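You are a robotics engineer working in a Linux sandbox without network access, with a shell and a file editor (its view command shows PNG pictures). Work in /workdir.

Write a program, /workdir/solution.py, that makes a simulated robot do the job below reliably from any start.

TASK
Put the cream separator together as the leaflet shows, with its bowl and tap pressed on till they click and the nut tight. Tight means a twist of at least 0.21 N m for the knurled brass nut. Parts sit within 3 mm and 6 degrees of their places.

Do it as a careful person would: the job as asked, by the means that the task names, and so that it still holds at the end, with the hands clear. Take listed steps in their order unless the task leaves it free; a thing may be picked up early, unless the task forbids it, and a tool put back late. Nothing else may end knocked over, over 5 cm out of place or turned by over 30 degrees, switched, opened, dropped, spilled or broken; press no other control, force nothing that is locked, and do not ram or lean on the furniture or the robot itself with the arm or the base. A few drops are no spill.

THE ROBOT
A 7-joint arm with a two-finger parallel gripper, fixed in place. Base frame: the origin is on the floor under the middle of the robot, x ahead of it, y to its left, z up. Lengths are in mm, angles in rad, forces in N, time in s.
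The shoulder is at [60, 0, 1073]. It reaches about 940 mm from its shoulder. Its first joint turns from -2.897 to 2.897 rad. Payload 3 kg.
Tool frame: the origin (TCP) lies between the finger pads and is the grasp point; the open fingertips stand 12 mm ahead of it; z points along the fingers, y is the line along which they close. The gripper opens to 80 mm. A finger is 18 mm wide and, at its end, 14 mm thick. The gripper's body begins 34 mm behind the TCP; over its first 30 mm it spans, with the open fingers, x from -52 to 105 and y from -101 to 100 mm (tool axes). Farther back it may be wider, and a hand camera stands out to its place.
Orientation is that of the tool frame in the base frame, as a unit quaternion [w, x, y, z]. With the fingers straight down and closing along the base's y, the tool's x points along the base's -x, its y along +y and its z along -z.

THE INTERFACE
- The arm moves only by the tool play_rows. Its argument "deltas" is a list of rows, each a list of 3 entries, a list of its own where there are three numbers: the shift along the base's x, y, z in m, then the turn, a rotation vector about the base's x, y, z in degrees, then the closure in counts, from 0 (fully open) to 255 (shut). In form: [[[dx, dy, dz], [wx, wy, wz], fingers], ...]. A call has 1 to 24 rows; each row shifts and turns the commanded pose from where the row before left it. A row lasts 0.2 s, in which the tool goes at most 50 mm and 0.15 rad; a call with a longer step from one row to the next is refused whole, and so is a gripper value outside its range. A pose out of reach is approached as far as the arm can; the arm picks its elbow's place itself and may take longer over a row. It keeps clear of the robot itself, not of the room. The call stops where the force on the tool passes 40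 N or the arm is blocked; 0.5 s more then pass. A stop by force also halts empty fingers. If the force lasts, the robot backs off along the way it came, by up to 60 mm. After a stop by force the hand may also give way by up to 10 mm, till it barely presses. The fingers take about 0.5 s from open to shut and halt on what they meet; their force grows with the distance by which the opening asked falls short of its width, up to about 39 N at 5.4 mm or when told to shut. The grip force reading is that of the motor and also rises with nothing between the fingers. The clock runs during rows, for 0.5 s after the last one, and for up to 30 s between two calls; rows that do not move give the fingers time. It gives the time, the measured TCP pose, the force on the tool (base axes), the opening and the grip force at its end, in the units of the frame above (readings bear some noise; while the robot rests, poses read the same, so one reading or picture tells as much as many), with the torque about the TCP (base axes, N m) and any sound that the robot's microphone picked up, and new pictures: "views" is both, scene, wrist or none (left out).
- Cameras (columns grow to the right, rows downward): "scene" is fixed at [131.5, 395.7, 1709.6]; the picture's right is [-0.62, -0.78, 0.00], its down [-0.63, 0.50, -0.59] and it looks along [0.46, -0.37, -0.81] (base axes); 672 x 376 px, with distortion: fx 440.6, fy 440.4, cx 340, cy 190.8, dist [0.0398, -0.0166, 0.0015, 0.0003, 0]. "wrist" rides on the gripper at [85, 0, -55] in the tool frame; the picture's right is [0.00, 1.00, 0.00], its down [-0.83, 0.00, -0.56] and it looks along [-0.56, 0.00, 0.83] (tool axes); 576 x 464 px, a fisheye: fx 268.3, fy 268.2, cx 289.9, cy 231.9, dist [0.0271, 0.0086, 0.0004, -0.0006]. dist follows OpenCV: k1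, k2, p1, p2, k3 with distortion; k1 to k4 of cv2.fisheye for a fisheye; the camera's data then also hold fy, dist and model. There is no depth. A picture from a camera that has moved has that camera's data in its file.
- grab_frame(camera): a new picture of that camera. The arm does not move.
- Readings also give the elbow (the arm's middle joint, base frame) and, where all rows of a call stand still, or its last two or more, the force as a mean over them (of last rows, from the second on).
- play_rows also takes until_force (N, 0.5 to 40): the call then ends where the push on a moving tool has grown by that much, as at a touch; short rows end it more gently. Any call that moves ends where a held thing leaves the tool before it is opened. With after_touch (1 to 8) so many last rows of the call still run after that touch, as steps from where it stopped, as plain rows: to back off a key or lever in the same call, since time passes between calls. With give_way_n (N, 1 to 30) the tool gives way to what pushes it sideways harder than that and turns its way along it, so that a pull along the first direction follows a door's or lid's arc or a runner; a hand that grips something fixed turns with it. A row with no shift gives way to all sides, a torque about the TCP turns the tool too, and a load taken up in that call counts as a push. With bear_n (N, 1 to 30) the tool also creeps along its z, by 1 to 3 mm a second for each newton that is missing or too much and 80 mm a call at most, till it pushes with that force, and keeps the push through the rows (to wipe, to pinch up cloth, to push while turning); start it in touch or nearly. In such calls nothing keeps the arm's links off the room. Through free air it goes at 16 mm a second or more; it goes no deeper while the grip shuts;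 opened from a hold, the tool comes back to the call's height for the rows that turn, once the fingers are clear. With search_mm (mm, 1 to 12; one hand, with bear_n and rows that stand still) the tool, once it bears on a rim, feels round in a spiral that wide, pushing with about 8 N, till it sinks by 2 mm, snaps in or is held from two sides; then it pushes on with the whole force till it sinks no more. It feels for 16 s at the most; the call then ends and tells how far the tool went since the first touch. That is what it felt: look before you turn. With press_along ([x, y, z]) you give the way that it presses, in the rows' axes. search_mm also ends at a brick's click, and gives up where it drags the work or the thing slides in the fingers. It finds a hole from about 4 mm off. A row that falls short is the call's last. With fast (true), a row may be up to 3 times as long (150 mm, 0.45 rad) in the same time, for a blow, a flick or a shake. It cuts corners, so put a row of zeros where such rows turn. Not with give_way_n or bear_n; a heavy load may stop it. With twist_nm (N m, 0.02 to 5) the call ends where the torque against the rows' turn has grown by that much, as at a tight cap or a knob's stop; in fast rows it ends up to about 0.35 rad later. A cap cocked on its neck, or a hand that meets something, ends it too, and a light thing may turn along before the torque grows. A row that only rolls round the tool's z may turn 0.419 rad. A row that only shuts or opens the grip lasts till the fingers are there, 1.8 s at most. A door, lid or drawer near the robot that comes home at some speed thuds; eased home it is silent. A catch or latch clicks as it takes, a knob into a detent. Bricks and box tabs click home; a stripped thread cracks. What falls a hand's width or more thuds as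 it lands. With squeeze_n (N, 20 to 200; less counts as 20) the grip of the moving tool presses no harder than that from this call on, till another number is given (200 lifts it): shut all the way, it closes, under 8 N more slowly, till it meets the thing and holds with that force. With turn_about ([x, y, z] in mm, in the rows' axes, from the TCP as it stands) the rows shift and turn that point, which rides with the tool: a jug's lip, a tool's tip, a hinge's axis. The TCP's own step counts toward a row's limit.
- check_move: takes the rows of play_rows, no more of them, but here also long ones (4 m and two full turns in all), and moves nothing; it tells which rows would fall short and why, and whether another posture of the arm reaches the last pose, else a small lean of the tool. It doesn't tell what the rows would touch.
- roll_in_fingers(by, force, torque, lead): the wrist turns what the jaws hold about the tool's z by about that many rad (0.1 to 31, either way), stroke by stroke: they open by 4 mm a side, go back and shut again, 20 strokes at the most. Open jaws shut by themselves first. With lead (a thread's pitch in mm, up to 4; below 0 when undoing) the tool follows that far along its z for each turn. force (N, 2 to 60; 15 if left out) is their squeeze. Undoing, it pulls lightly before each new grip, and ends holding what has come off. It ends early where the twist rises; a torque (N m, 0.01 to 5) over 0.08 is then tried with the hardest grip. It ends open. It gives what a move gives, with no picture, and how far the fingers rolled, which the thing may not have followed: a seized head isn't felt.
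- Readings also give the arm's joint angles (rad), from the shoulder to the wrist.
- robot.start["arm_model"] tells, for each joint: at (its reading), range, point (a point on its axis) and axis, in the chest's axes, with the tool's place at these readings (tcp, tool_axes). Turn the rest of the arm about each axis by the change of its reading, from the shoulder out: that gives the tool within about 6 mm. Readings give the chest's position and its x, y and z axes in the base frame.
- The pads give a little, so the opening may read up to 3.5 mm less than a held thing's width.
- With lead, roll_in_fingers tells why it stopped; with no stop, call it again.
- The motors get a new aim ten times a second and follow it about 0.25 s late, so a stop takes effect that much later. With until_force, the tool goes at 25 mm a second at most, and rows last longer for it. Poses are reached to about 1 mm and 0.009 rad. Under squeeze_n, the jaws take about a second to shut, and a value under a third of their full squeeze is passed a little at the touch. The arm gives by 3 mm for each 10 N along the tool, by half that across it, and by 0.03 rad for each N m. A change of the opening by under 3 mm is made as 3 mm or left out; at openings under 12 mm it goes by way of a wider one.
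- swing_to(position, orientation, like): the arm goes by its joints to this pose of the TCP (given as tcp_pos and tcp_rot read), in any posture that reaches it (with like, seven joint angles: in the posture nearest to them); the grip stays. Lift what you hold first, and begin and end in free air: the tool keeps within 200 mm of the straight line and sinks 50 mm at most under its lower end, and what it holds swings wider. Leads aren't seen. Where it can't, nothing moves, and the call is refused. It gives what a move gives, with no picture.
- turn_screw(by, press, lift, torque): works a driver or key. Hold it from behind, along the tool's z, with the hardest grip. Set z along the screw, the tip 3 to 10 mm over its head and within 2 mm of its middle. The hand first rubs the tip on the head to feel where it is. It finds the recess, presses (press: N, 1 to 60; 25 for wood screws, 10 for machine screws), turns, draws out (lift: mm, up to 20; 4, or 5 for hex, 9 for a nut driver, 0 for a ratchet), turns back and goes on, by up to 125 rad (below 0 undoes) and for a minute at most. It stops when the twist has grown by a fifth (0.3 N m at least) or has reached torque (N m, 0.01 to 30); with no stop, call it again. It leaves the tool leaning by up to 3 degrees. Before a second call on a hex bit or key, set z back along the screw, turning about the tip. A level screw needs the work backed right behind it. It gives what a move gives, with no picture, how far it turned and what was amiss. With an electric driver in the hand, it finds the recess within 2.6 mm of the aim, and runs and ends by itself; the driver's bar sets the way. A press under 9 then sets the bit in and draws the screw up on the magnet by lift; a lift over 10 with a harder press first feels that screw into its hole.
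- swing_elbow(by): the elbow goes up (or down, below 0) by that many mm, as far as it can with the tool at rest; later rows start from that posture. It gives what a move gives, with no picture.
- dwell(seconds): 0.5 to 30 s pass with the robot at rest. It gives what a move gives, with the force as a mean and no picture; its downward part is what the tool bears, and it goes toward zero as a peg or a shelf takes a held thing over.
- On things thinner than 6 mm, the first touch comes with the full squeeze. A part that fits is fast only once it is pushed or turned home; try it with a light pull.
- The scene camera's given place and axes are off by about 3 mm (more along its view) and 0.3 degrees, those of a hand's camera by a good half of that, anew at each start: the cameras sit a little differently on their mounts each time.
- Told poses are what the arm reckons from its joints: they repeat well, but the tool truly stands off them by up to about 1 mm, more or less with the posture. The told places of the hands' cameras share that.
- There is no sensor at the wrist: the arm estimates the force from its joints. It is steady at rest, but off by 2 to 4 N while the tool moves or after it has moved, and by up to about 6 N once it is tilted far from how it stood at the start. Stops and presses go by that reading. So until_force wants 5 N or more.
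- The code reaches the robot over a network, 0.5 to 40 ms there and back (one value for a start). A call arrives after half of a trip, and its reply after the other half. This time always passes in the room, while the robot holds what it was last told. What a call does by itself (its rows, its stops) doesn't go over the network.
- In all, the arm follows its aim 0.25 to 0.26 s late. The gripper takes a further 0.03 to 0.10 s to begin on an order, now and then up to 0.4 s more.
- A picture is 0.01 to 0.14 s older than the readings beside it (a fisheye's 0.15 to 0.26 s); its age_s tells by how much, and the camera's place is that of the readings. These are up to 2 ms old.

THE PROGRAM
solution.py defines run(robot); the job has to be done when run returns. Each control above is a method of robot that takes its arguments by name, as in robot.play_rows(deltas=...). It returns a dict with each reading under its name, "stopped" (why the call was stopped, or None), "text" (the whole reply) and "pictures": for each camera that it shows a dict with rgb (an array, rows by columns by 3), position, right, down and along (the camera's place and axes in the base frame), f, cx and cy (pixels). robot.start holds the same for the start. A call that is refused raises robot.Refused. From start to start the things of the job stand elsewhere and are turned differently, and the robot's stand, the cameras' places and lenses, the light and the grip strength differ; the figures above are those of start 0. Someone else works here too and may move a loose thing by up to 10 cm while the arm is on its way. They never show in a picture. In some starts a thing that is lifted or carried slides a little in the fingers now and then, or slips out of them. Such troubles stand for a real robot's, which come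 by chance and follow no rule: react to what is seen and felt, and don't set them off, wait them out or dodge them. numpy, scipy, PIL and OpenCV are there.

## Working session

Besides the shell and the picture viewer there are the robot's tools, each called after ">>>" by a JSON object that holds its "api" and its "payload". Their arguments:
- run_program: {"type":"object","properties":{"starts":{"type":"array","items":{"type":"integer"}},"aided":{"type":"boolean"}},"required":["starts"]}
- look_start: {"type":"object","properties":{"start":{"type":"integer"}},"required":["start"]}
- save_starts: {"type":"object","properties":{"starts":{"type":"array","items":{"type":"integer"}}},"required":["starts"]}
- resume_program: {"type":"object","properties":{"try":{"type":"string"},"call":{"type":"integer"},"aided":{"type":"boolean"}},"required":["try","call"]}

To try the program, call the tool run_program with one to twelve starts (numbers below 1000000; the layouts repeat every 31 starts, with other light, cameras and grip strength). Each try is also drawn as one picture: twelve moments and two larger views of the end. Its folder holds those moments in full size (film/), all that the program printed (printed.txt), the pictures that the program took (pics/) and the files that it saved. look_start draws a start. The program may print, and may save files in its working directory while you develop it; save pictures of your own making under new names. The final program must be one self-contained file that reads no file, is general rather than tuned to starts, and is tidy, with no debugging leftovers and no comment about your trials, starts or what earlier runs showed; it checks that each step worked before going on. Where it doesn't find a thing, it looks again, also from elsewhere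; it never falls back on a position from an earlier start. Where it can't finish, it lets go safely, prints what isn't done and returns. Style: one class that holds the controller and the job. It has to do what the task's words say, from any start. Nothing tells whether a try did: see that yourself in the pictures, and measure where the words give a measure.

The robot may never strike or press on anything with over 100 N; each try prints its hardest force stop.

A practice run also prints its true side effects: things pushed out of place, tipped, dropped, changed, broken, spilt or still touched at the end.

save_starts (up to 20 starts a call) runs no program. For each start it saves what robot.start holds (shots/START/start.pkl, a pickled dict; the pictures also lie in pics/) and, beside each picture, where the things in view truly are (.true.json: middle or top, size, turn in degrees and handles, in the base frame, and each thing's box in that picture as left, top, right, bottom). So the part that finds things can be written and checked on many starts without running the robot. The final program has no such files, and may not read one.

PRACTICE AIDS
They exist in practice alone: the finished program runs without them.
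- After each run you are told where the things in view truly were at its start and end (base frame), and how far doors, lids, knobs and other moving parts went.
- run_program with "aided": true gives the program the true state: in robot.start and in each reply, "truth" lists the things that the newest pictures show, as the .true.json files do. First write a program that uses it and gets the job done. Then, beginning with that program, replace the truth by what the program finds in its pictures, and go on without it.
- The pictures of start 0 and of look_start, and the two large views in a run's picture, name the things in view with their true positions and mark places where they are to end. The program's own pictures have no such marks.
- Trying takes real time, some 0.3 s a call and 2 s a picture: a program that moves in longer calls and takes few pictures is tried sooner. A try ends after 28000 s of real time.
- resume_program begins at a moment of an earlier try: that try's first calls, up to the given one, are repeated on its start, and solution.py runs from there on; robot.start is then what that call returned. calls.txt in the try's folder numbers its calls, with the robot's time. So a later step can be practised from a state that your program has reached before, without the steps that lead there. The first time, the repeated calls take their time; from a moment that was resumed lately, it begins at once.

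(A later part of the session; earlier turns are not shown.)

```bash
cd /workdir && cat src/c_vision.py
```

```text
# ---------------------------------------------------------------- pictures

def project(view, points):
    offsets = (points - view.position).astype(np.float32)
    x, y, z = (view.axes.astype(np.float32) @ offsets.reshape(-1, 3).T).reshape(3, *offsets.shape[:-1])
    k = view.dist
    if view.fisheye:
        r = np.sqrt(x * x + y * y) + 1e-6
        angle = np.arctan2(r, z)
        s = angle * angle
        scale = angle * (1 + s * (k[0] + s * (k[1] + s * (k[2] + s * k[3])))) / r
        u, v = x * scale, y * scale
    else:
        x, y = (np.clip(c / np.maximum(z, 1), -1.2, 1.2) for c in (x, y))
        s = x * x + y * y
        scale = 1 + s * (k[0] + s * (k[1] + s * k[4]))
        u = x * scale + 2 * k[2] * x * y + k[3] * (s + 2 * x * x)
        v = y * scale + k[2] * (s + 2 * y * y) + 2 * k[3] * x * y
    return np.stack([u * view.fx + view.cx, v * view.fy + view.cy], -1)


def sample(image, pixels, method=cv2.INTER_LINEAR):
    flat = pixels.reshape(-1, 2).astype(np.float32)
    padded = np.pad(flat, ((0, 1024 - len(flat) % 1024), (0, 0))).reshape(-1, 1024, 2)
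    values = cv2.remap(image, padded, None, method).reshape(-1, *image.shape[2:])
    return values[:len(flat)].reshape(pixels.shape[:-1] + image.shape[2:])


def make_view(picture):
    """A picture with its camera, its colour gradients and its hues."""
    rgb = picture["rgb"].astype(np.float32)
    smooth = cv2.GaussianBlur(rgb, (0, 0), 0.7)
    level = cv2.GaussianBlur(rgb.mean(2), (0, 0), 6)[..., None] + 15
    gx, gy = (cv2.Sobel(smooth, cv2.CV_32F, *d, ksize=1) / (2 * level) for d in ((1, 0), (0, 1)))
    xx, yy, xy = (gx * gx).sum(2), (gy * gy).sum(2), (gx * gy).sum(2)
    log = np.log(smooth + 8)
    return SimpleNamespace(
        position=np.array(picture["position"], float),
        axes=np.array([picture["right"], picture["down"], picture["along"]], float),
        fx=float(picture["f"]), fy=float(picture["fy"]), cx=float(picture["cx"]), cy=float(picture["cy"]),
        dist=[float(k) for k in picture["dist"]], fisheye=picture["model"] == "fisheye", gx=gx, gy=gy,
        grain=np.dstack([xx - yy, 2 * xy]) / (xx + yy + 0.045 ** 2)[..., None],
        colour=np.dstack([log[..., 0] - log[..., 1], log[..., 1] - log[..., 2], log[..., 1]]),
        clear=np.ones(rgb.shape[:2], np.float32), wood=None, wide=True)


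def remount(view, change):
    """Shifts (mm) and turns (rad) a view's camera along and about its own axes."""
    view.position = view.position + change[:3] @ view.axes
    view.axes = Rotation.from_rotvec(change[3:]).as_matrix().T @ view.axes


def mask_hand(view, tool, opening):
    """Marks the pixels that the hand or the lens's rim takes up."""
    rows, columns = np.indices(view.clear.shape)
    view.clear[np.hypot(columns - view.cx, rows - view.cy) > 1.12 * view.fx] = 0
    edge = project(view, placed(tool, np.array([(23, y, -33) for y in np.linspace(-130, 130, 27)])))
    outlines = [np.vstack([edge, [(edge[-1, 0], 999), (edge[0, 0], 999)]])]
    for side in (-1, 1):
        for low, high in (((13, 0, 14), (-10, 0, 16)), ((-10, 4, 17), (-36, 6, 30))):
            corners = [(x, side * (opening / 2 + y), z) for z, *ys in (low, high) for y in ys for x in (-10.5, 10.5)]
            outlines.append(cv2.convexHull(project(view, placed(tool, np.array(corners))).astype(np.float32)))
    for outline in outlines:
        cv2.fillPoly(view.clear, [outline.round().astype(np.int32)], 0)


def wood_colour(view, around):
    """The table's colour: the commonest one near a place on it."""
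    points = np.concatenate([circle(r, 0, 90) for r in range(90, 260, 8)]) + (*around[:2], TABLE)
    pixels = project(view, points)
    colours = sample(view.colour, pixels)[sample(view.clear, pixels) > 0.99]
    wood = np.median(colours, 0)
    for _ in range(4):
        wood = np.median(colours[np.argsort(np.abs(colours - wood) @ (1, 1, 0.15))[:len(colours) // 2]], 0)
    return wood


def likeness(view, hue, points):
    """How well the picture has that hue at these points (0 to 1), and whether it shows them."""
    pixels = project(view, points)
    colour = sample(view.colour, pixels) - view.wood
    a, b, tolerance = HUES[hue]
    like = np.clip(2 - 2 * np.hypot(colour[..., 0] - a, colour[..., 1] - b) / tolerance * 0.75, 0, 1)
    dark = np.clip((-0.45 - colour[..., 2]) / 0.3, 0, 1)
    if hue == "black":
        like = like * dark
    shown = sample(view.clear, pixels) > 0.99
    return like * shown, shown


def in_sight(form, points, eye):
    """Which points of a shape its own body doesn't hide from the eye (all in its frame)."""
    way = points[:, None] + unit(eye - points)[:, None] * np.arange(3, 2.2 * form.radius + form.height + 4, 1.5)[:, None]
    r = np.minimum(2 * np.hypot(way[..., 0], way[..., 1]) + 1.5, 319).astype(int)
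    z = np.minimum(2 * way[..., 2] + 1.5, 639).astype(int)
    return ~((z > 1) & (form.section[np.maximum(z, 0), r] > 0)).any(1)


def edge_points(form, pose, eye, spacing=3.0, above=-1.0):
    """Points on the edges that a shape shows to the eye, and the edges' directions there."""
    eye = placed(np.linalg.inv(pose), eye)
    points, tangents = [], []
    for r, z in form.rings:
        points.append(circle(r, z, int(np.clip(2 * np.pi * r / spacing, 48 / spacing, 192 / spacing))))
        tangents.append(np.cross(UP, points[-1]) / r)
    lines = list(form.lines)
    for (r0, z0), (r1, z1) in form.sides:
        cosine = (r0 + (r1 - r0) / (z1 - z0) * (eye[2] - z0)) / (np.hypot(*eye[:2]) + 1e-9)
        if abs(cosine) < 0.9:
            for sign in (-1, 1):
                out = heading(np.degrees(np.arctan2(eye[1], eye[0]) + sign * np.arccos(cosine)))
                lines.append((r0 * out + z0 * UP, r1 * out + z1 * UP))
    for a, b in lines:
        points.append(np.linspace(a, b, int(np.clip(np.linalg.norm(b - a) / spacing, 2, 72 / spacing))))
        tangents.append(np.tile(unit(b - a), (len(points[-1]), 1)))
    points, tangents = np.concatenate(points), np.concatenate(tangents)
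    keep = in_sight(form, points, eye) & (points[:, 2] >= above)
    return placed(pose, points[keep]), tangents[keep] @ pose[:3, :3].T


def edge_normals(view, points, tangents):
    pixels = project(view, points)
    along = unit(project(view, points + 0.1 * tangents) - pixels)
    return pixels, np.stack([along[..., 1], -along[..., 0]], -1)


def agreement(view, pixels, normals):
    """Near 1 where the picture has an edge with that normal, near 0 on plain ground."""
    grain = sample(view.grain, pixels)
    nx, ny = normals[..., 0], normals[..., 1]
    return grain[..., 0] * (nx * nx - ny * ny) + grain[..., 1] * 2 * nx * ny


def edge_match(view, form, pose, shifts, spacing, above):
    points, tangents = edge_points(form, pose, view.position, spacing, above)
    pixels, normals = project(view, points + shifts[:, None]), edge_normals(view, points, tangents)[1]
    shown = sample(view.clear, pixels) > 0.99
    return (agreement(view, pixels, normals) * shown).sum(1) / np.maximum(shown.sum(1), 0.6 * len(points) + 1)


def hue_match(view, form, pose, shifts):
    like, shown = likeness(view, form.hue, placed(pose, form.spots) + shifts[:, None])
    return like.sum(1) / np.maximum(shown.sum(1), 0.6 * len(form.spots))


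def rating(views, form, pose, shifts=np.zeros((1, 3)), spacing=3.0, above=-1.0):
    """How well the best two views show the shape (0 to 1), for each shift of its pose.

    Hues count only in wide views; close to the hand its shadow spoils the pale ones.
    """
    ratings = [np.maximum(edge_match(view, form, pose, shifts, spacing, above), 0)
               * (np.minimum(0.1 + 1.5 * hue_match(view, form, pose, shifts), 1) if view.wide else 1)
               for view in views]
    return np.sort(ratings, 0)[-2:].mean(0)


def channel_turn(views, form, pose):
    """The turn (degrees) that puts a spout's channel where its hue shows, and how well it does there."""
    points = np.array([placed(option, form.channel) for option in turned(pose, 2)])
    likes = np.sort([likeness(view, form.hue, points)[0].mean(1) for view in views], 0)[-2:].mean(0)
    likes = np.mean([np.roll(likes, shift) for shift in range(-3, 4)], 0)
    return wrap(2.0 * likes.argmax()), likes.max()


def search(views, form, tiles, count):
    """The likeliest places of a shape in 90 mm squares round these poses, as (rating, pose)."""
    cells, within = (np.stack(np.meshgrid(steps, steps, [0]), -1).reshape(-1, 3)
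                     for steps in (np.arange(-40.5, 45, 9), np.array([-3.0, 0, 3])))
    found = []
    for pose in tiles:
        hues = np.sort([hue_match(view, form, pose, cells @ pose[:3, :3].T) for view in views], 0)[-2:].mean(0)
        shifts = (cells[hues > 0.3][:, None] + within).reshape(-1, 3) @ pose[:3, :3].T
        if len(shifts):
            ratings = rating(views, form, pose, shifts, 8, form.sunk)
            for _ in range(2):
                shift = shifts[ratings.argmax()]
                found.append((ratings.max(), frame(shift) @ pose))
                ratings[np.linalg.norm(shifts - shift, axis=1) < 25] = 0
    return distinct(found, 20)[:count]


def distinct(found, apart):
    """The (rating, pose) pairs, best first, without those that lie close to a better one."""
    kept = []
    for entry in sorted(found, key=lambda entry: -entry[0]):
        if all(np.linalg.norm((entry[1] - other[1])[:2, 3]) > apart for other in kept):
            kept.append(entry)
    return kept


def fit(views, form, pose, spread, basis=None, above=-1.0, mount_spread=(0,) * 6):
    """Fits a shape to the edges in the views.

    spread says how far the pose may be off along (mm) and about (degrees) the axes of
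    basis. With mount_spread the camera's seat is fitted too, and the views are corrected.
    Returns the rating, the pose and the camera's correction.
    """
    basis = frame(pose[:3, 3]) if basis is None else basis
    axes, pivot = basis[:3, :3], basis[:3, 3]
    spread = np.r_[spread, mount_spread] * np.tile([1, 1, 1] + [np.pi / 180] * 3, 2)
    random, moved = np.random.default_rng(0), np.zeros(12)
    for reach in (30, 8, 2, 1.5, 1.5):
        offsets = np.linspace(-reach, reach, 121 if reach > 2 else 17)
        slopes, profiles = [], []
        for view in views:
            points, tangents = edge_points(form, pose, view.position, above=above)
            pixels, normals = edge_normals(view, points, tangents)
            across = pixels[:, None] + offsets[:, None] * normals[:, None]
            shown = sample(view.clear, across) > 0.99
            pull = np.stack([((project(view, points + 0.1 * e) - pixels) * normals).sum(1) for e in np.eye(3)], 1) / 0.1
            slopes.append(np.hstack([pull @ axes, np.cross(points - pivot, pull) @ axes, -pull @ view.axes.T,
                                     -np.cross(points - view.position, pull) @ view.axes.T]) * spread)
            if reach > 2:
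                profiles.append(agreement(view, across, normals[:, None]) * shown)
            else:
                gx, gy = (sample(g, across, cv2.INTER_CUBIC) for g in (view.gx, view.gy))
                strength = np.linalg.norm(gx * normals[:, None, :1] + gy * normals[:, None, 1:], axis=2)
                profiles.append(strength * shown.all(1, keepdims=True))
        slopes, profiles = np.concatenate(slopes), np.concatenate(profiles)
        if len(slopes) < 12:
            break
        step = (best_draw(slopes, profiles, reach, moved, random) if reach > 2
                else least_squares_step(slopes, profiles, offsets, moved))
        moved += step
        step = step * spread
        change = np.eye(4)
        change[:3, :3] = Rotation.from_rotvec(axes @ step[3:6]).as_matrix()
        change[:3, 3] = pivot + axes @ step[:3] - change[:3, :3] @ pivot
        pose, pivot = change @ pose, pivot + axes @ step[:3]
        for view in views:
            remount(view, step[6:])
    return rating(views, form, pose, above=above)[0], pose, (moved * spread)[6:]


def best_draw(slopes, profiles, reach, moved, random):
    """The step that brings most edge points onto edges, from ever narrower random draws."""
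    skip = len(slopes) // 300 + 1
    slopes, profiles = slopes[::skip], np.pad(profiles[::skip], ((0, 0), (1, 1)))
    width = 1.0 if reach > 10 else 0.3
    draws = np.vstack([np.zeros(12), width * random.standard_normal((2500, 12))])
    for _ in range(5):
        index = np.clip(draws @ slopes.T * (60 / reach) + 61.5, 0, 122).astype(int)
        score = profiles[np.arange(len(slopes)), index].mean(1) - 0.002 * ((draws + moved) ** 2).sum(1)
        best = draws[np.argsort(-score)[:25]]
        width *= 0.5
        draws = np.vstack([best, np.repeat(best, 30, 0) + width * random.standard_normal((750, 12))])
    return best[0]


def least_squares_step(slopes, profiles, offsets, moved):
    """The step that puts the edge points on the nearest peaks of contrast."""
    rows = np.arange(len(profiles))
    before, here, after = profiles[:, :-2], profiles[:, 1:-1], profiles[:, 2:]
    peaks = (here > before) & (here >= after) & (here > 0.02)
    i = (peaks * here * np.exp(-0.5 * (offsets[1:-1] / 1.5) ** 2)).argmax(1)
    a, b, c = before[rows, i], here[rows, i], after[rows, i]
    gaps = offsets[i + 1] + (offsets[1] - offsets[0]) * 0.5 * (a - c) / np.minimum(a - 2 * b + c, -1e-9)
    trust, step = peaks[rows, i] * np.minimum(b / 0.12, 1), np.zeros(12)
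    gaps = np.where(trust > 0, gaps, 0)
    for _ in range(5):
        weighted = slopes.T * (trust / (1 + ((gaps - slopes @ step) / 0.5) ** 2))
        step = np.linalg.solve(weighted @ slopes + np.eye(12), weighted @ gaps - moved)
    return step


def red_column(view):
    """Where a red thing of the stand's height and width is on the table, and how well it matches."""
    hue = view.colour[..., 0] - np.median(view.colour[..., 0])
    red = np.clip((hue - 0.27) / 0.25, 0, 1) * (np.abs(view.colour[..., 1] - np.median(view.colour[..., 1])) < 0.3)
    ground = np.stack(np.meshgrid(np.arange(0, 900, 4.0), np.arange(-800, 800, 4.0), [TABLE]), -1)[:, :, 0]
    spread, match = np.hypot(*np.meshgrid(*[np.arange(-80, 81, 4)] * 2)), 0
    for radius, height in ((65, 6), (40, 70), (60, 127)):
        disc = (spread < radius) / (spread < radius).sum()
        match += cv2.filter2D(sample(red.astype(np.float32), project(view, ground + height * UP)), -1, disc) / 3
    match *= np.linalg.norm(ground[..., :2], axis=2) < 860
    return match.max(), ground.reshape(-1, 3)[match.argmax()]


def refit(views, form, pose, play=3.0):
    """The rating and pose of a part that stands upright near this pose."""
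    match, pose, _ = fit(views, form, pose, (play, play, 0, 0, 0, 0), above=form.sunk)
    if len(form.channel):
        turn, like = channel_turn(views, form, pose)
        match, pose, _ = fit(views, form, pose @ frame(0 * UP, turn), (1, 1, 0, 0, 0, 2))
        match *= min(like / 0.25, 1)
    return match, pose


def look_for(views, form, stand, count):
    """The likeliest poses of a part anywhere on the table, as (rating, pose)."""
    tiles = [stand @ frame((ahead, left, form.stands_at)) for ahead in range(-230, 300, 90) for left in range(-630, 631, 90)]
    return [refit(views, form, pose) for _, pose in search(views, form, tiles, count)]


def find_leaflet(views, stand):
    shifts = np.array([stand[:3, :3] @ (ahead, left, 0) for ahead in range(-70, 71, 5) for left in range(-180, 181, 6)])
    poses = [stand @ frame((200, 0, 0), yaw) for yaw in range(-16, 17, 2)]
    ratings = np.array([rating(views, SHAPES["leaflet"], pose, shifts, 6) for pose in poses])
    i, j = np.unravel_index(ratings.argmax(), ratings.shape)
    return frame(shifts[j]) @ poses[i]


def wood_at(views, points):
    """Whether some view shows bare wood at these points of the table."""
    return np.max([likeness(view, "wood", points)[0] for view in views], 0) > 0.5
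```

```bash
cd /workdir && cat src/d_arm.py src/z_log.py vf.py ed.py build.py; ls runs | tail -30
```

```text
# ---------------------------------------------------------------- arm and room

def tool_pose(position, yaw, pitch=0.0, roll=0.0):
    """Fingers down, closing across the heading yaw; pitch tips them forward and roll to the left."""
    pose = frame(position, yaw)
    pose[:3, :3] = pose[:3, :3] @ Rotation.from_euler("xy", [roll, -pitch], degrees=True).as_matrix() * [-1, 1, -1]
    return pose


def make_arm(start):
    model, chest = start["arm_model"], np.array(start["chest position"])
    tool = frame(chest + model["tcp"])
    tool[:3, :3] = Rotation.from_matrix(np.transpose(model["tool_axes"])).as_matrix()
    limits = np.array(model["range"])
    limits[5, 0] = -0.15  # farther back the wrist flips over
    return SimpleNamespace(rest=np.array(model["at"]), limits=limits, tool=tool,
                           points=chest + model["point"], axes=unit(np.array(model["axis"])))


def forward(arm, joints):
    """The tool's poses and the joints' points and axes, for rows of joint angles."""
    chain = np.tile(np.eye(4), (len(joints), 1, 1))
    link, points, axes = chain.copy(), [], []
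    for point, axis, angles in zip(arm.points, arm.axes, (joints - arm.rest).T):
        points.append(chain[:, :3, :3] @ point + chain[:, :3, 3])
        axes.append(chain[:, :3, :3] @ axis)
        link[:, :3, :3] = Rotation.from_rotvec(angles[:, None] * axis).as_matrix()
        link[:, :3, 3] = point - link[:, :3, :3] @ point
        chain = chain @ link
    return chain @ arm.tool, np.stack(points, 1), np.stack(axes, 1)


def nudged(arm, joints, poses, locked=[]):
    """The joint angles after a step of least motion toward these tool poses, and whether they were there already."""
    tools, points, axes = forward(arm, joints)
    errors = np.hstack([(poses - tools)[:, :3, 3] / 500, np.cross(tools[:, :3, :3], poses[:, :3, :3], axis=1).sum(2) / 2])
    slopes = np.concatenate([np.cross(axes, tools[:, None, :3, 3] - points) / 500, axes], 2)
    slopes[:, locked] = 0
    steps = slopes @ np.linalg.solve(slopes.transpose(0, 2, 1) @ slopes + 1e-3 * np.eye(6), errors[..., None])
    joints = joints + np.clip(steps[..., 0], -0.3, 0.3)
    joints[:, 3] = np.maximum(joints[:, 3], STRETCHED)
    return joints, np.abs(errors).max(1) < 2e-3


def room_left(arm, joints):
    """How far (rad) rows of joint angles are from their limits."""
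    return np.minimum(np.minimum(joints - arm.limits[:, 0], arm.limits[:, 1] - joints).min(1), joints[:, 3] - STRETCHED)


def postures(arm, poses, swivels):
    """Joint angles for these tool poses with the third joint at swivels, and the room left."""
    out = poses[:, :3, 3] - arm.points[0]
    bearings, yaws = np.arctan2(out[:, 1], out[:, 0]), np.arctan2(-poses[:, 1, 0], -poses[:, 0, 0])
    joints, middle = np.tile([0, 0.4, 0, 1.9, 0, 0.9, 0], (len(poses), 1)), arm.limits[6].mean()
    joints[:, 0], joints[:, 2] = bearings - 0.7 * swivels, swivels
    joints[:, 6] = middle + np.radians(wrap(np.degrees(bearings - yaws - middle)))
    for _ in range(20):
        joints, there = nudged(arm, joints, poses, [2])
    return joints, np.where(there, room_left(arm, joints), -1)


def glide(arm, joints, poses):
    """Rows of joint angles along straight moves to these tool poses, and the least room on the way."""
    ways, path = poses - forward(arm, joints)[0], [joints]
    for left in (*np.linspace(1, 0, 13)[1:], 0, 0):
        joints, there = nudged(arm, joints, poses - left * ways)
        path.append(joints)
    return np.array(path), np.where(there, np.min([room_left(arm, joints) for joints in path], 0), -1)


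def rising(arm, joints, heights):
    """Glides up by these heights, drawing the tool in or out as far as the wrist's reach needs."""
    tools, points, _ = forward(arm, joints)
    out = points[:, 4] - arm.points[0] + np.outer(heights, UP)
    flat = np.hypot(out[:, 0], out[:, 1])
    near, far = (np.sqrt(np.maximum(reach ** 2 - out[:, 2] ** 2, 0)) for reach in WRIST_REACH)
    tools[:, :3, 3] += unit(out * (1, 1, 0)) * (np.clip(flat, near, far) - flat)[:, None] + np.outer(heights, UP)
    return glide(arm, joints, tools)


def hand_balls():
    """Balls (x, y, z, radius) round the gripper's body and the camera, in the tool frame."""
    return np.array(
        [(0, y, -56, 24) for y in np.linspace(-80, 80, 9)] + [(0, y, -75, 32) for y in np.linspace(-72, 72, 7)]
        + [(-33, 0, -55, 23), (-33, 0, -78, 23), (95, 0, -66, 26), (55, 0, -85, 22), (0, 0, -125, 46)]
        + [(x, -56, -130, 30) for x in (-12, 12)], float)


def finger_balls(opening):
    """Balls round the fingers, with small ones at the corners of their tips."""
    balls = [(x, y, 10, 2) for x in (-7.5, 7.5) for y in (2, 12.5)] + [(0, 7, 3, 8), (0, 9, -10, 10), (0, 14, -25, 13)]
    return np.array([(x, side * (opening / 2 + y), z, r) for side in (-1, 1) for x, y, z, r in balls])


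def part_balls(form, pose):
    """Balls round a part."""
    r = min(form.radius, form.height / 2, 15)
    points = [circle(form.radius - r, z, int(form.radius / 5)) for z in np.linspace(r, form.height - r, 3)]
    points = placed(pose, np.vstack(points + [form.channel]))
    return np.c_[points, np.full(len(points), r)]


def block(pose, low, high, corner=0.0):
    """An obstacle: a box between two corners in the frame pose, with its upright edges rounded."""
    low, high = np.array(low, float), np.array(high, float)
    return SimpleNamespace(inverse=np.linalg.inv(pose @ frame((low + high) / 2)), half=(high - low) / 2, corner=corner)


def post(pose, radius, height):
    return block(pose, (-radius, -radius, 0), (radius, radius, height), radius)


def stand_blocks(stand):
    """The blocks of the stand and those of its crank."""
    handle = stand @ tool_pose((86, 0, 23), 0, 90)
    return ([block(stand, (-65, -75, 0), (65, 75, 6)), post(stand, 46, 85), post(raised(stand, 85), 60, 42)],
            [block(stand, (55, -12, 10), (88, 12, 92)), post(handle, 11, 82)])


def part_blocks(form, pose):
    blocks = [post(pose, form.radius, form.height)]
    if len(form.lines):
        blocks.append(block(pose, (0, -12, 0), (form.lines[..., 0].max() + 4, 12, form.height)))
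    return blocks


def distances(points, blocks):
    """How far each point lies outside the nearest block."""
    nearest = np.full(points.shape[:-1], 500.0)
    for one in blocks:
        x, y, z = np.moveaxis(np.abs(placed(one.inverse, points)) - one.half + (one.corner, one.corner, 0), -1, 0)
        flat = np.hypot(np.maximum(x, 0), np.maximum(y, 0)) + np.minimum(np.maximum(x, y), 0) - one.corner
        solid = np.hypot(np.maximum(flat, 0), np.maximum(z, 0)) + np.minimum(np.maximum(flat, z), 0)
        nearest = np.minimum(nearest, solid)
    return nearest


def ball_gaps(poses, balls, blocks):
    """The gap between the blocks and balls that ride with these poses."""
    centres = balls[:, :3] @ poses[:, :3, :3].transpose(0, 2, 1) + poses[:, None, :3, 3]
    return (distances(centres, blocks) - balls[:, 3]).min(1)


def clearances(arm, joints, blocks):
    """For rows of joint angles, the gap round the forearm and the hand that is left beyond a safety margin."""
    tools, points, axes = forward(arm, joints)
    links = np.array([(260, 0, 60), (320, 0, 60), (384, 0, 60), (60, 85, 40), (120, 85, 40), (180, 85, 40),
                      (0, 85, 55), (0, 0, 58)])
    centres = np.concatenate([points[:, 4:5] - links[:, :1] * axes[:, 4:5] + links[:, 1:2] * axes[:, 5:6], points[:, 6:]], 1)
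    blocks = blocks + [block(frame(0 * UP), (-2000, -2000, 0), (2000, 2000, TABLE))]
    return np.minimum((distances(centres, blocks) - np.r_[links[:, 2], 50]).min(1) - 12, ball_gaps(tools, hand_balls(), blocks) - 6)


def gap_costs(gaps):
    """What it costs to come that close; up to 8 mm of the safety margin may be used."""
    return np.maximum(20 - gaps, 0) ** 2 / 15 + 20 * np.maximum(-gaps, 0) + BLOCKED * (gaps < -8)


def best_postures(arm, poses, blocks, rise=0.0):
    """The best joint angles for each tool pose, and their cost, with that of the way up by rise and out."""
    swivels = np.repeat(SWIVELS, len(poses))
    poses = np.tile(poses, (len(SWIVELS), 1, 1))
    joints, room = postures(arm, poses, swivels)
    gaps = np.full(len(poses), -99.0)
    gaps[room > 0] = clearances(arm, joints[room > 0], blocks)
    free = gaps > -8
    if free.any():
        up, up_room = glide(arm, joints[free], raised(poses[free], rise))
        out, out_room = rising(arm, up[-1], np.full(free.sum(), 160))
        room[free] = np.minimum(up_room, out_room + 0.05)
        gaps[free] = np.min([clearances(arm, stage, blocks) for stage in (*up[::7], *out[3:12:3])], 0)
    costs = (8 * np.abs(swivels) + 5 * np.abs(joints[:, 4]) + 40 * np.maximum(0.4 - room, 0)
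             + 600 * np.maximum(0.1 - room, 0) + BLOCKED * (room < 0.015) + gap_costs(gaps)).reshape(len(SWIVELS), -1)
    best, index = costs.argmin(0), np.arange(costs.shape[1])
    return joints.reshape(len(SWIVELS), -1, 7)[best, index], costs[best, index]


def route(arm, start, end, blocks, tips):
    """The lowest clear way from one posture to another, as the two postures between which the arm swings.

    tips are the balls round the fingers and what they hold.
    """
    def gaps(a, b, count):
        path = np.linspace(a, b, count)
        return np.minimum(clearances(arm, path, blocks), ball_gaps(forward(arm, path)[0], tips, blocks))

    def lack(a, b, count, margin):
        return np.maximum(margin - gaps(a, b, count), 0).sum()

    if not lack(start, end, 60, 50):
        return start, end
    ends = np.array([start, end])
    options, near, lows = [], np.minimum(gaps(start, end, 2) - 1, 15), forward(arm, ends)[0][:, 2, 3]
    for height in np.arange(min(lows.max(), 1290), 1300, 30):
        path, room = rising(arm, ends, height - lows)
        first, last = path[-1]
        options.append((lack(start, first, 12, near[0]) + lack(first, last, 50, 30) + lack(last, end, 12, near[1])
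                        + BLOCKED * (room < 0).sum(), first, last))
        if not options[-1][0]:
            break
    return min(options, key=lambda option: option[0])[1:]


def grasps(part, ways):
    """The tool poses that take a part, and how awkward they are, for rows of yaw, pitch, side and lean.

    The side (-1, 0 or 1) is that of the wall. A small knob can be taken
    off the pads' middle to that side, and with the hand leaning sideways.
    """
    yaws, pitches, sides, leans = ways.T
    outs, slants = heading(yaws - 90 * sides), np.radians(np.abs(pitches))
    places = (part.pose[:3, 3] + part.wall * outs + 6 * part.knob * sides[:, None] * heading(yaws)
              + (part.tip + 12 * np.cos(slants) + 10 * np.sin(slants) + 0.22 * np.abs(leans))[:, None] * UP)
    poses = np.array([tool_pose(*row) for row in zip(places, yaws, pitches, sides * part.roll + leans)])
    costs = (np.abs(pitches) + 30 * (pitches != 0) * (part.slant < 36) + BLOCKED * (np.abs(pitches) > part.slant)
             + 30 * part.knob * np.abs(sides) + 12 * np.abs(leans))
    if part.kind == "tank":
        costs += 50 * (outs @ part.pose[:3, 3] > 0)
    if part.turn is not None:
        costs += BLOCKED * (outs @ part.pose[:3, 0] > 0.87)
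    return poses, costs


def squared(hold):
    """The pose of a round part in the fingers, once the pads have set it straight between them."""
    turn = np.eye(4)
    turn[:3, :3] = Rotation.from_rotvec(np.cross(hold[:3, 2], unit(hold[:3, 2] * (1, 0, 1)))).as_matrix()
    return turn @ hold


# ---- development only
import pickle as _pk, time as _tm, re as _re, traceback as _tb
_S = SimpleNamespace(n=0, A=None, fits=[], depth=0)
def _w(t): open('log.txt', 'a').write(t + '\n')
class _R:
    def __init__(s, r): s._r = r; s.start = r.start; s.Refused = r.Refused
    def __getattr__(s, k):
        def f(**a):
            try: r = getattr(s._r, k)(**a)
            except s.Refused as e: _w('   REFUSED %s %s' % (k, e)); raise
            _S.n += 1; t = r['text']
            if 'tcp_pos' in r:
                extra = '; '.join(l for l in t.split('\n') if not l.startswith(('time_s', 'tcp_', 'contact_f', 'ft_t', 'gripper_w', 'grip_f', 'joint ang', 'elbow', 'chest', 'mean force', 'joints allow')))
                _w('   %d %.1f %s%s %s F%s Tz%.2f w%.1f g%.0f q%s %s' % (_S.n, r['time_s'], k[:5], len(a.get('deltas', '')) or '', r['tcp_pos'], r['contact_force'], r['ft_torque'][2], r['gripper_width'], r['grip_force'], np.round(r['joint angles'], 2).tolist(), extra.replace('the force on the tool changed by as much as was asked; the commanded pose now lies on the row\'s line, as far along as the tool got', 'touch')[:400]))
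            return r
        return f
def _wrap(name):
    f = getattr(Assembler, name)
    def g(self, *a, **k):
        _S.A = self; _w('%s %s' % (name, getattr(a[0], 'kind', '') if a else ''))
        if name == 'install': _pk.dump({k: v for k, v in vars(self).items() if k not in ('robot', 'views', 'reading')}, open('state_%d.pkl' % _S.n, 'wb'))
        try: return f(self, *a, **k)
        except Exception as e: _w('!! %s: %r' % (name, e)); raise
    setattr(Assembler, name, g)
for _n in ('install', 'pick', 'seat', 'set_aside', 'find_parts', 'press_home', 'tighten', 'release', 'lower', 'take', 'stand_clear', 'mend'):
    if hasattr(Assembler, _n): _wrap(_n)
_look = Assembler.look
def _look2(self, *a, **k):
    v = _look(self, *a, **k); v.n = _S.n; v.tool = self.tool(); v.width = self.reading['gripper_width']; _S.A = self
    _S.fits.append(dict(n=_S.n, view={k: x for k, x in vars(v).items() if k not in ('gx', 'gy', 'grain', 'colour', 'clear')}))
    return v
Assembler.look = _look2
_fit = fit
def fit(views, form, pose, spread, basis=None, above=-1.0, mount_spread=(0,) * 6):
    r = _fit(views, form, pose, spread, basis, above, mount_spread)
    if len(views) == 1 and hasattr(views[0], 'n'):
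        kind = [k for k, f in SHAPES.items() if f is form]; B = (basis if basis is not None else np.eye(4))[:3, :3]
        rv = Rotation.from_matrix(r[1][:3, :3] @ pose[:3, :3].T).as_rotvec(degrees=True) @ B
        _w(' fit %s %s n%d %.2f at %s d %s rot %s tilt %.1f' % (kind, 'held' if basis is not None else '', views[0].n, r[0], r[1][:3, 3].round(1), ((r[1] - pose)[:3, 3] @ B).round(1), rv.round(1), tilt_of(r[1])))
        _S.fits.append(dict(n=views[0].n, kind=kind, start=pose, pose=r[1], match=r[0], spread=spread, basis=basis, above=above))
    return r
_cg = Assembler.choose_grasp
def _cg2(self, part, *a, **k):
    r = _cg(self, part, *a, **k); _w(' grasp %s cost %.0f tilt %.0f q %s' % (part.kind, r[2], 180 - tilt_of(r[0]), r[1].round(2).tolist())); return r
Assembler.choose_grasp = _cg2
_route = route
def route(arm, start, end, blocks, tips):
    r = _route(arm, start, end, blocks, tips)
    g = [min(clearances(arm, np.linspace(a, b, 30), blocks).min(), ball_gaps(forward(arm, np.linspace(a, b, 30))[0], tips, blocks).min()) for a, b in ((start, r[0]), r, (r[1], end))]
    if g[1] < 28 or min(g) < 0: _w(' route gaps %s' % np.round(g))
    return r
_RESUME = None
def run(robot):
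    np.set_printoptions(suppress=True)
    try:
        if _RESUME is None: Assembler(_R(robot)).run()
        else: _resume(_R(robot))
    except Exception: print(_tb.format_exc()[-900:])
    finally: _pk.dump(_S.fits, open('fits.pkl', 'wb'))
from dev import *
import json
def load_run(run):
    F=pickle.load(open('runs/%s/fits.pkl'%run,'rb'));V={f['n']:f['view'] for f in F if 'view' in f};return V,[f for f in F if 'kind' in f]
def getview(run,V,n):
    p=lib0.load(sorted(glob.glob('runs/%s/pics/*_wrist.png'%run),key=lambda f:int(f.split('/')[-1].split('_')[0]))[sorted(V).index(n)-len(V)]);v=make_view(p);v.rgb=p['rgb'];vars(v).update(V[n]);mask_hand(v,v.tool,v.width);return v
if __name__=='__main__':
    ims=[];size=int(os.environ.get('SZ',400))
    for a in sys.argv[1:]:
        run,ns=a.split(':');V,F=load_run(run)
        for n in map(int,ns.split(',')):
            v=getview(run,V,n);fs=[f for f in F if f['n']==n and f['kind']]
            if not fs: im=cv2.resize(draw(v,k=1),(size,size))
            else:
                f=fs[-1];form=SHAPES[f['kind'][0]];c=placed(f['pose'],np.array([0,0,form.height/2]));h=max(form.radius,form.height/2)*float(os.environ.get('Z',1.5))*268/np.linalg.norm(c-v.position)
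                im=draw(v,[] if 'RAW' in os.environ else [(SHAPES[g['kind'][0]],g['pose']) for g in fs],crop=(c,min(h,280)),size=size)
            cv2.putText(im,'%s:%d'%(run[4:],n),(4,14),0,.5,(0,0,255),1);ims.append(im)
    grid(ims,int(os.environ.get('C',3)),'tmp/a.png')
B,C,D,J,H,Z=['/workdir/src/%s.py'%n for n in('b_shapes','c_vision','d_arm','e_job','a_head','z_log')]
def sub(f,a,b):
    s=open(f).read();assert s.count(a)==1,(f,a,s.count(a));open(f,'w').write(s.replace(a,b))
def between(f,a,b,new):
    s=open(f).read();i=s.index(a);j=len(s) if b is None else s.index(b,i);open(f,'w').write(s[:i]+new+s[j:])
import glob,sys
fs=sorted(glob.glob('/workdir/src/[a-y]_*.py'))
src='\n\n'.join(open(f).read().rstrip('\n')+'\n' for f in fs)
if 'final' not in sys.argv: src+=open('/workdir/src/z_log.py').read()
for a in sys.argv[1:]:
    if a.endswith('.py'): src+='\n'+open(a).read()
compile(src,'solution','exec');open('/workdir/solution.py','w').write(src);print(len(src.split('\n')),'lines')
017_start21
017_start22
017_start23
017_start8
018_start13
018_start14
018_start15
018_start18
018_start23
018_start24
018_start25
018_start26
018_start27
018_start28
018_start29
018_start30
019_start13
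019_start14
019_start15
019_start17
019_start18
019_start7
020_start14
020_start15
020_start19
020_start20
020_start21
020_start23
020_start24
020_start25
```

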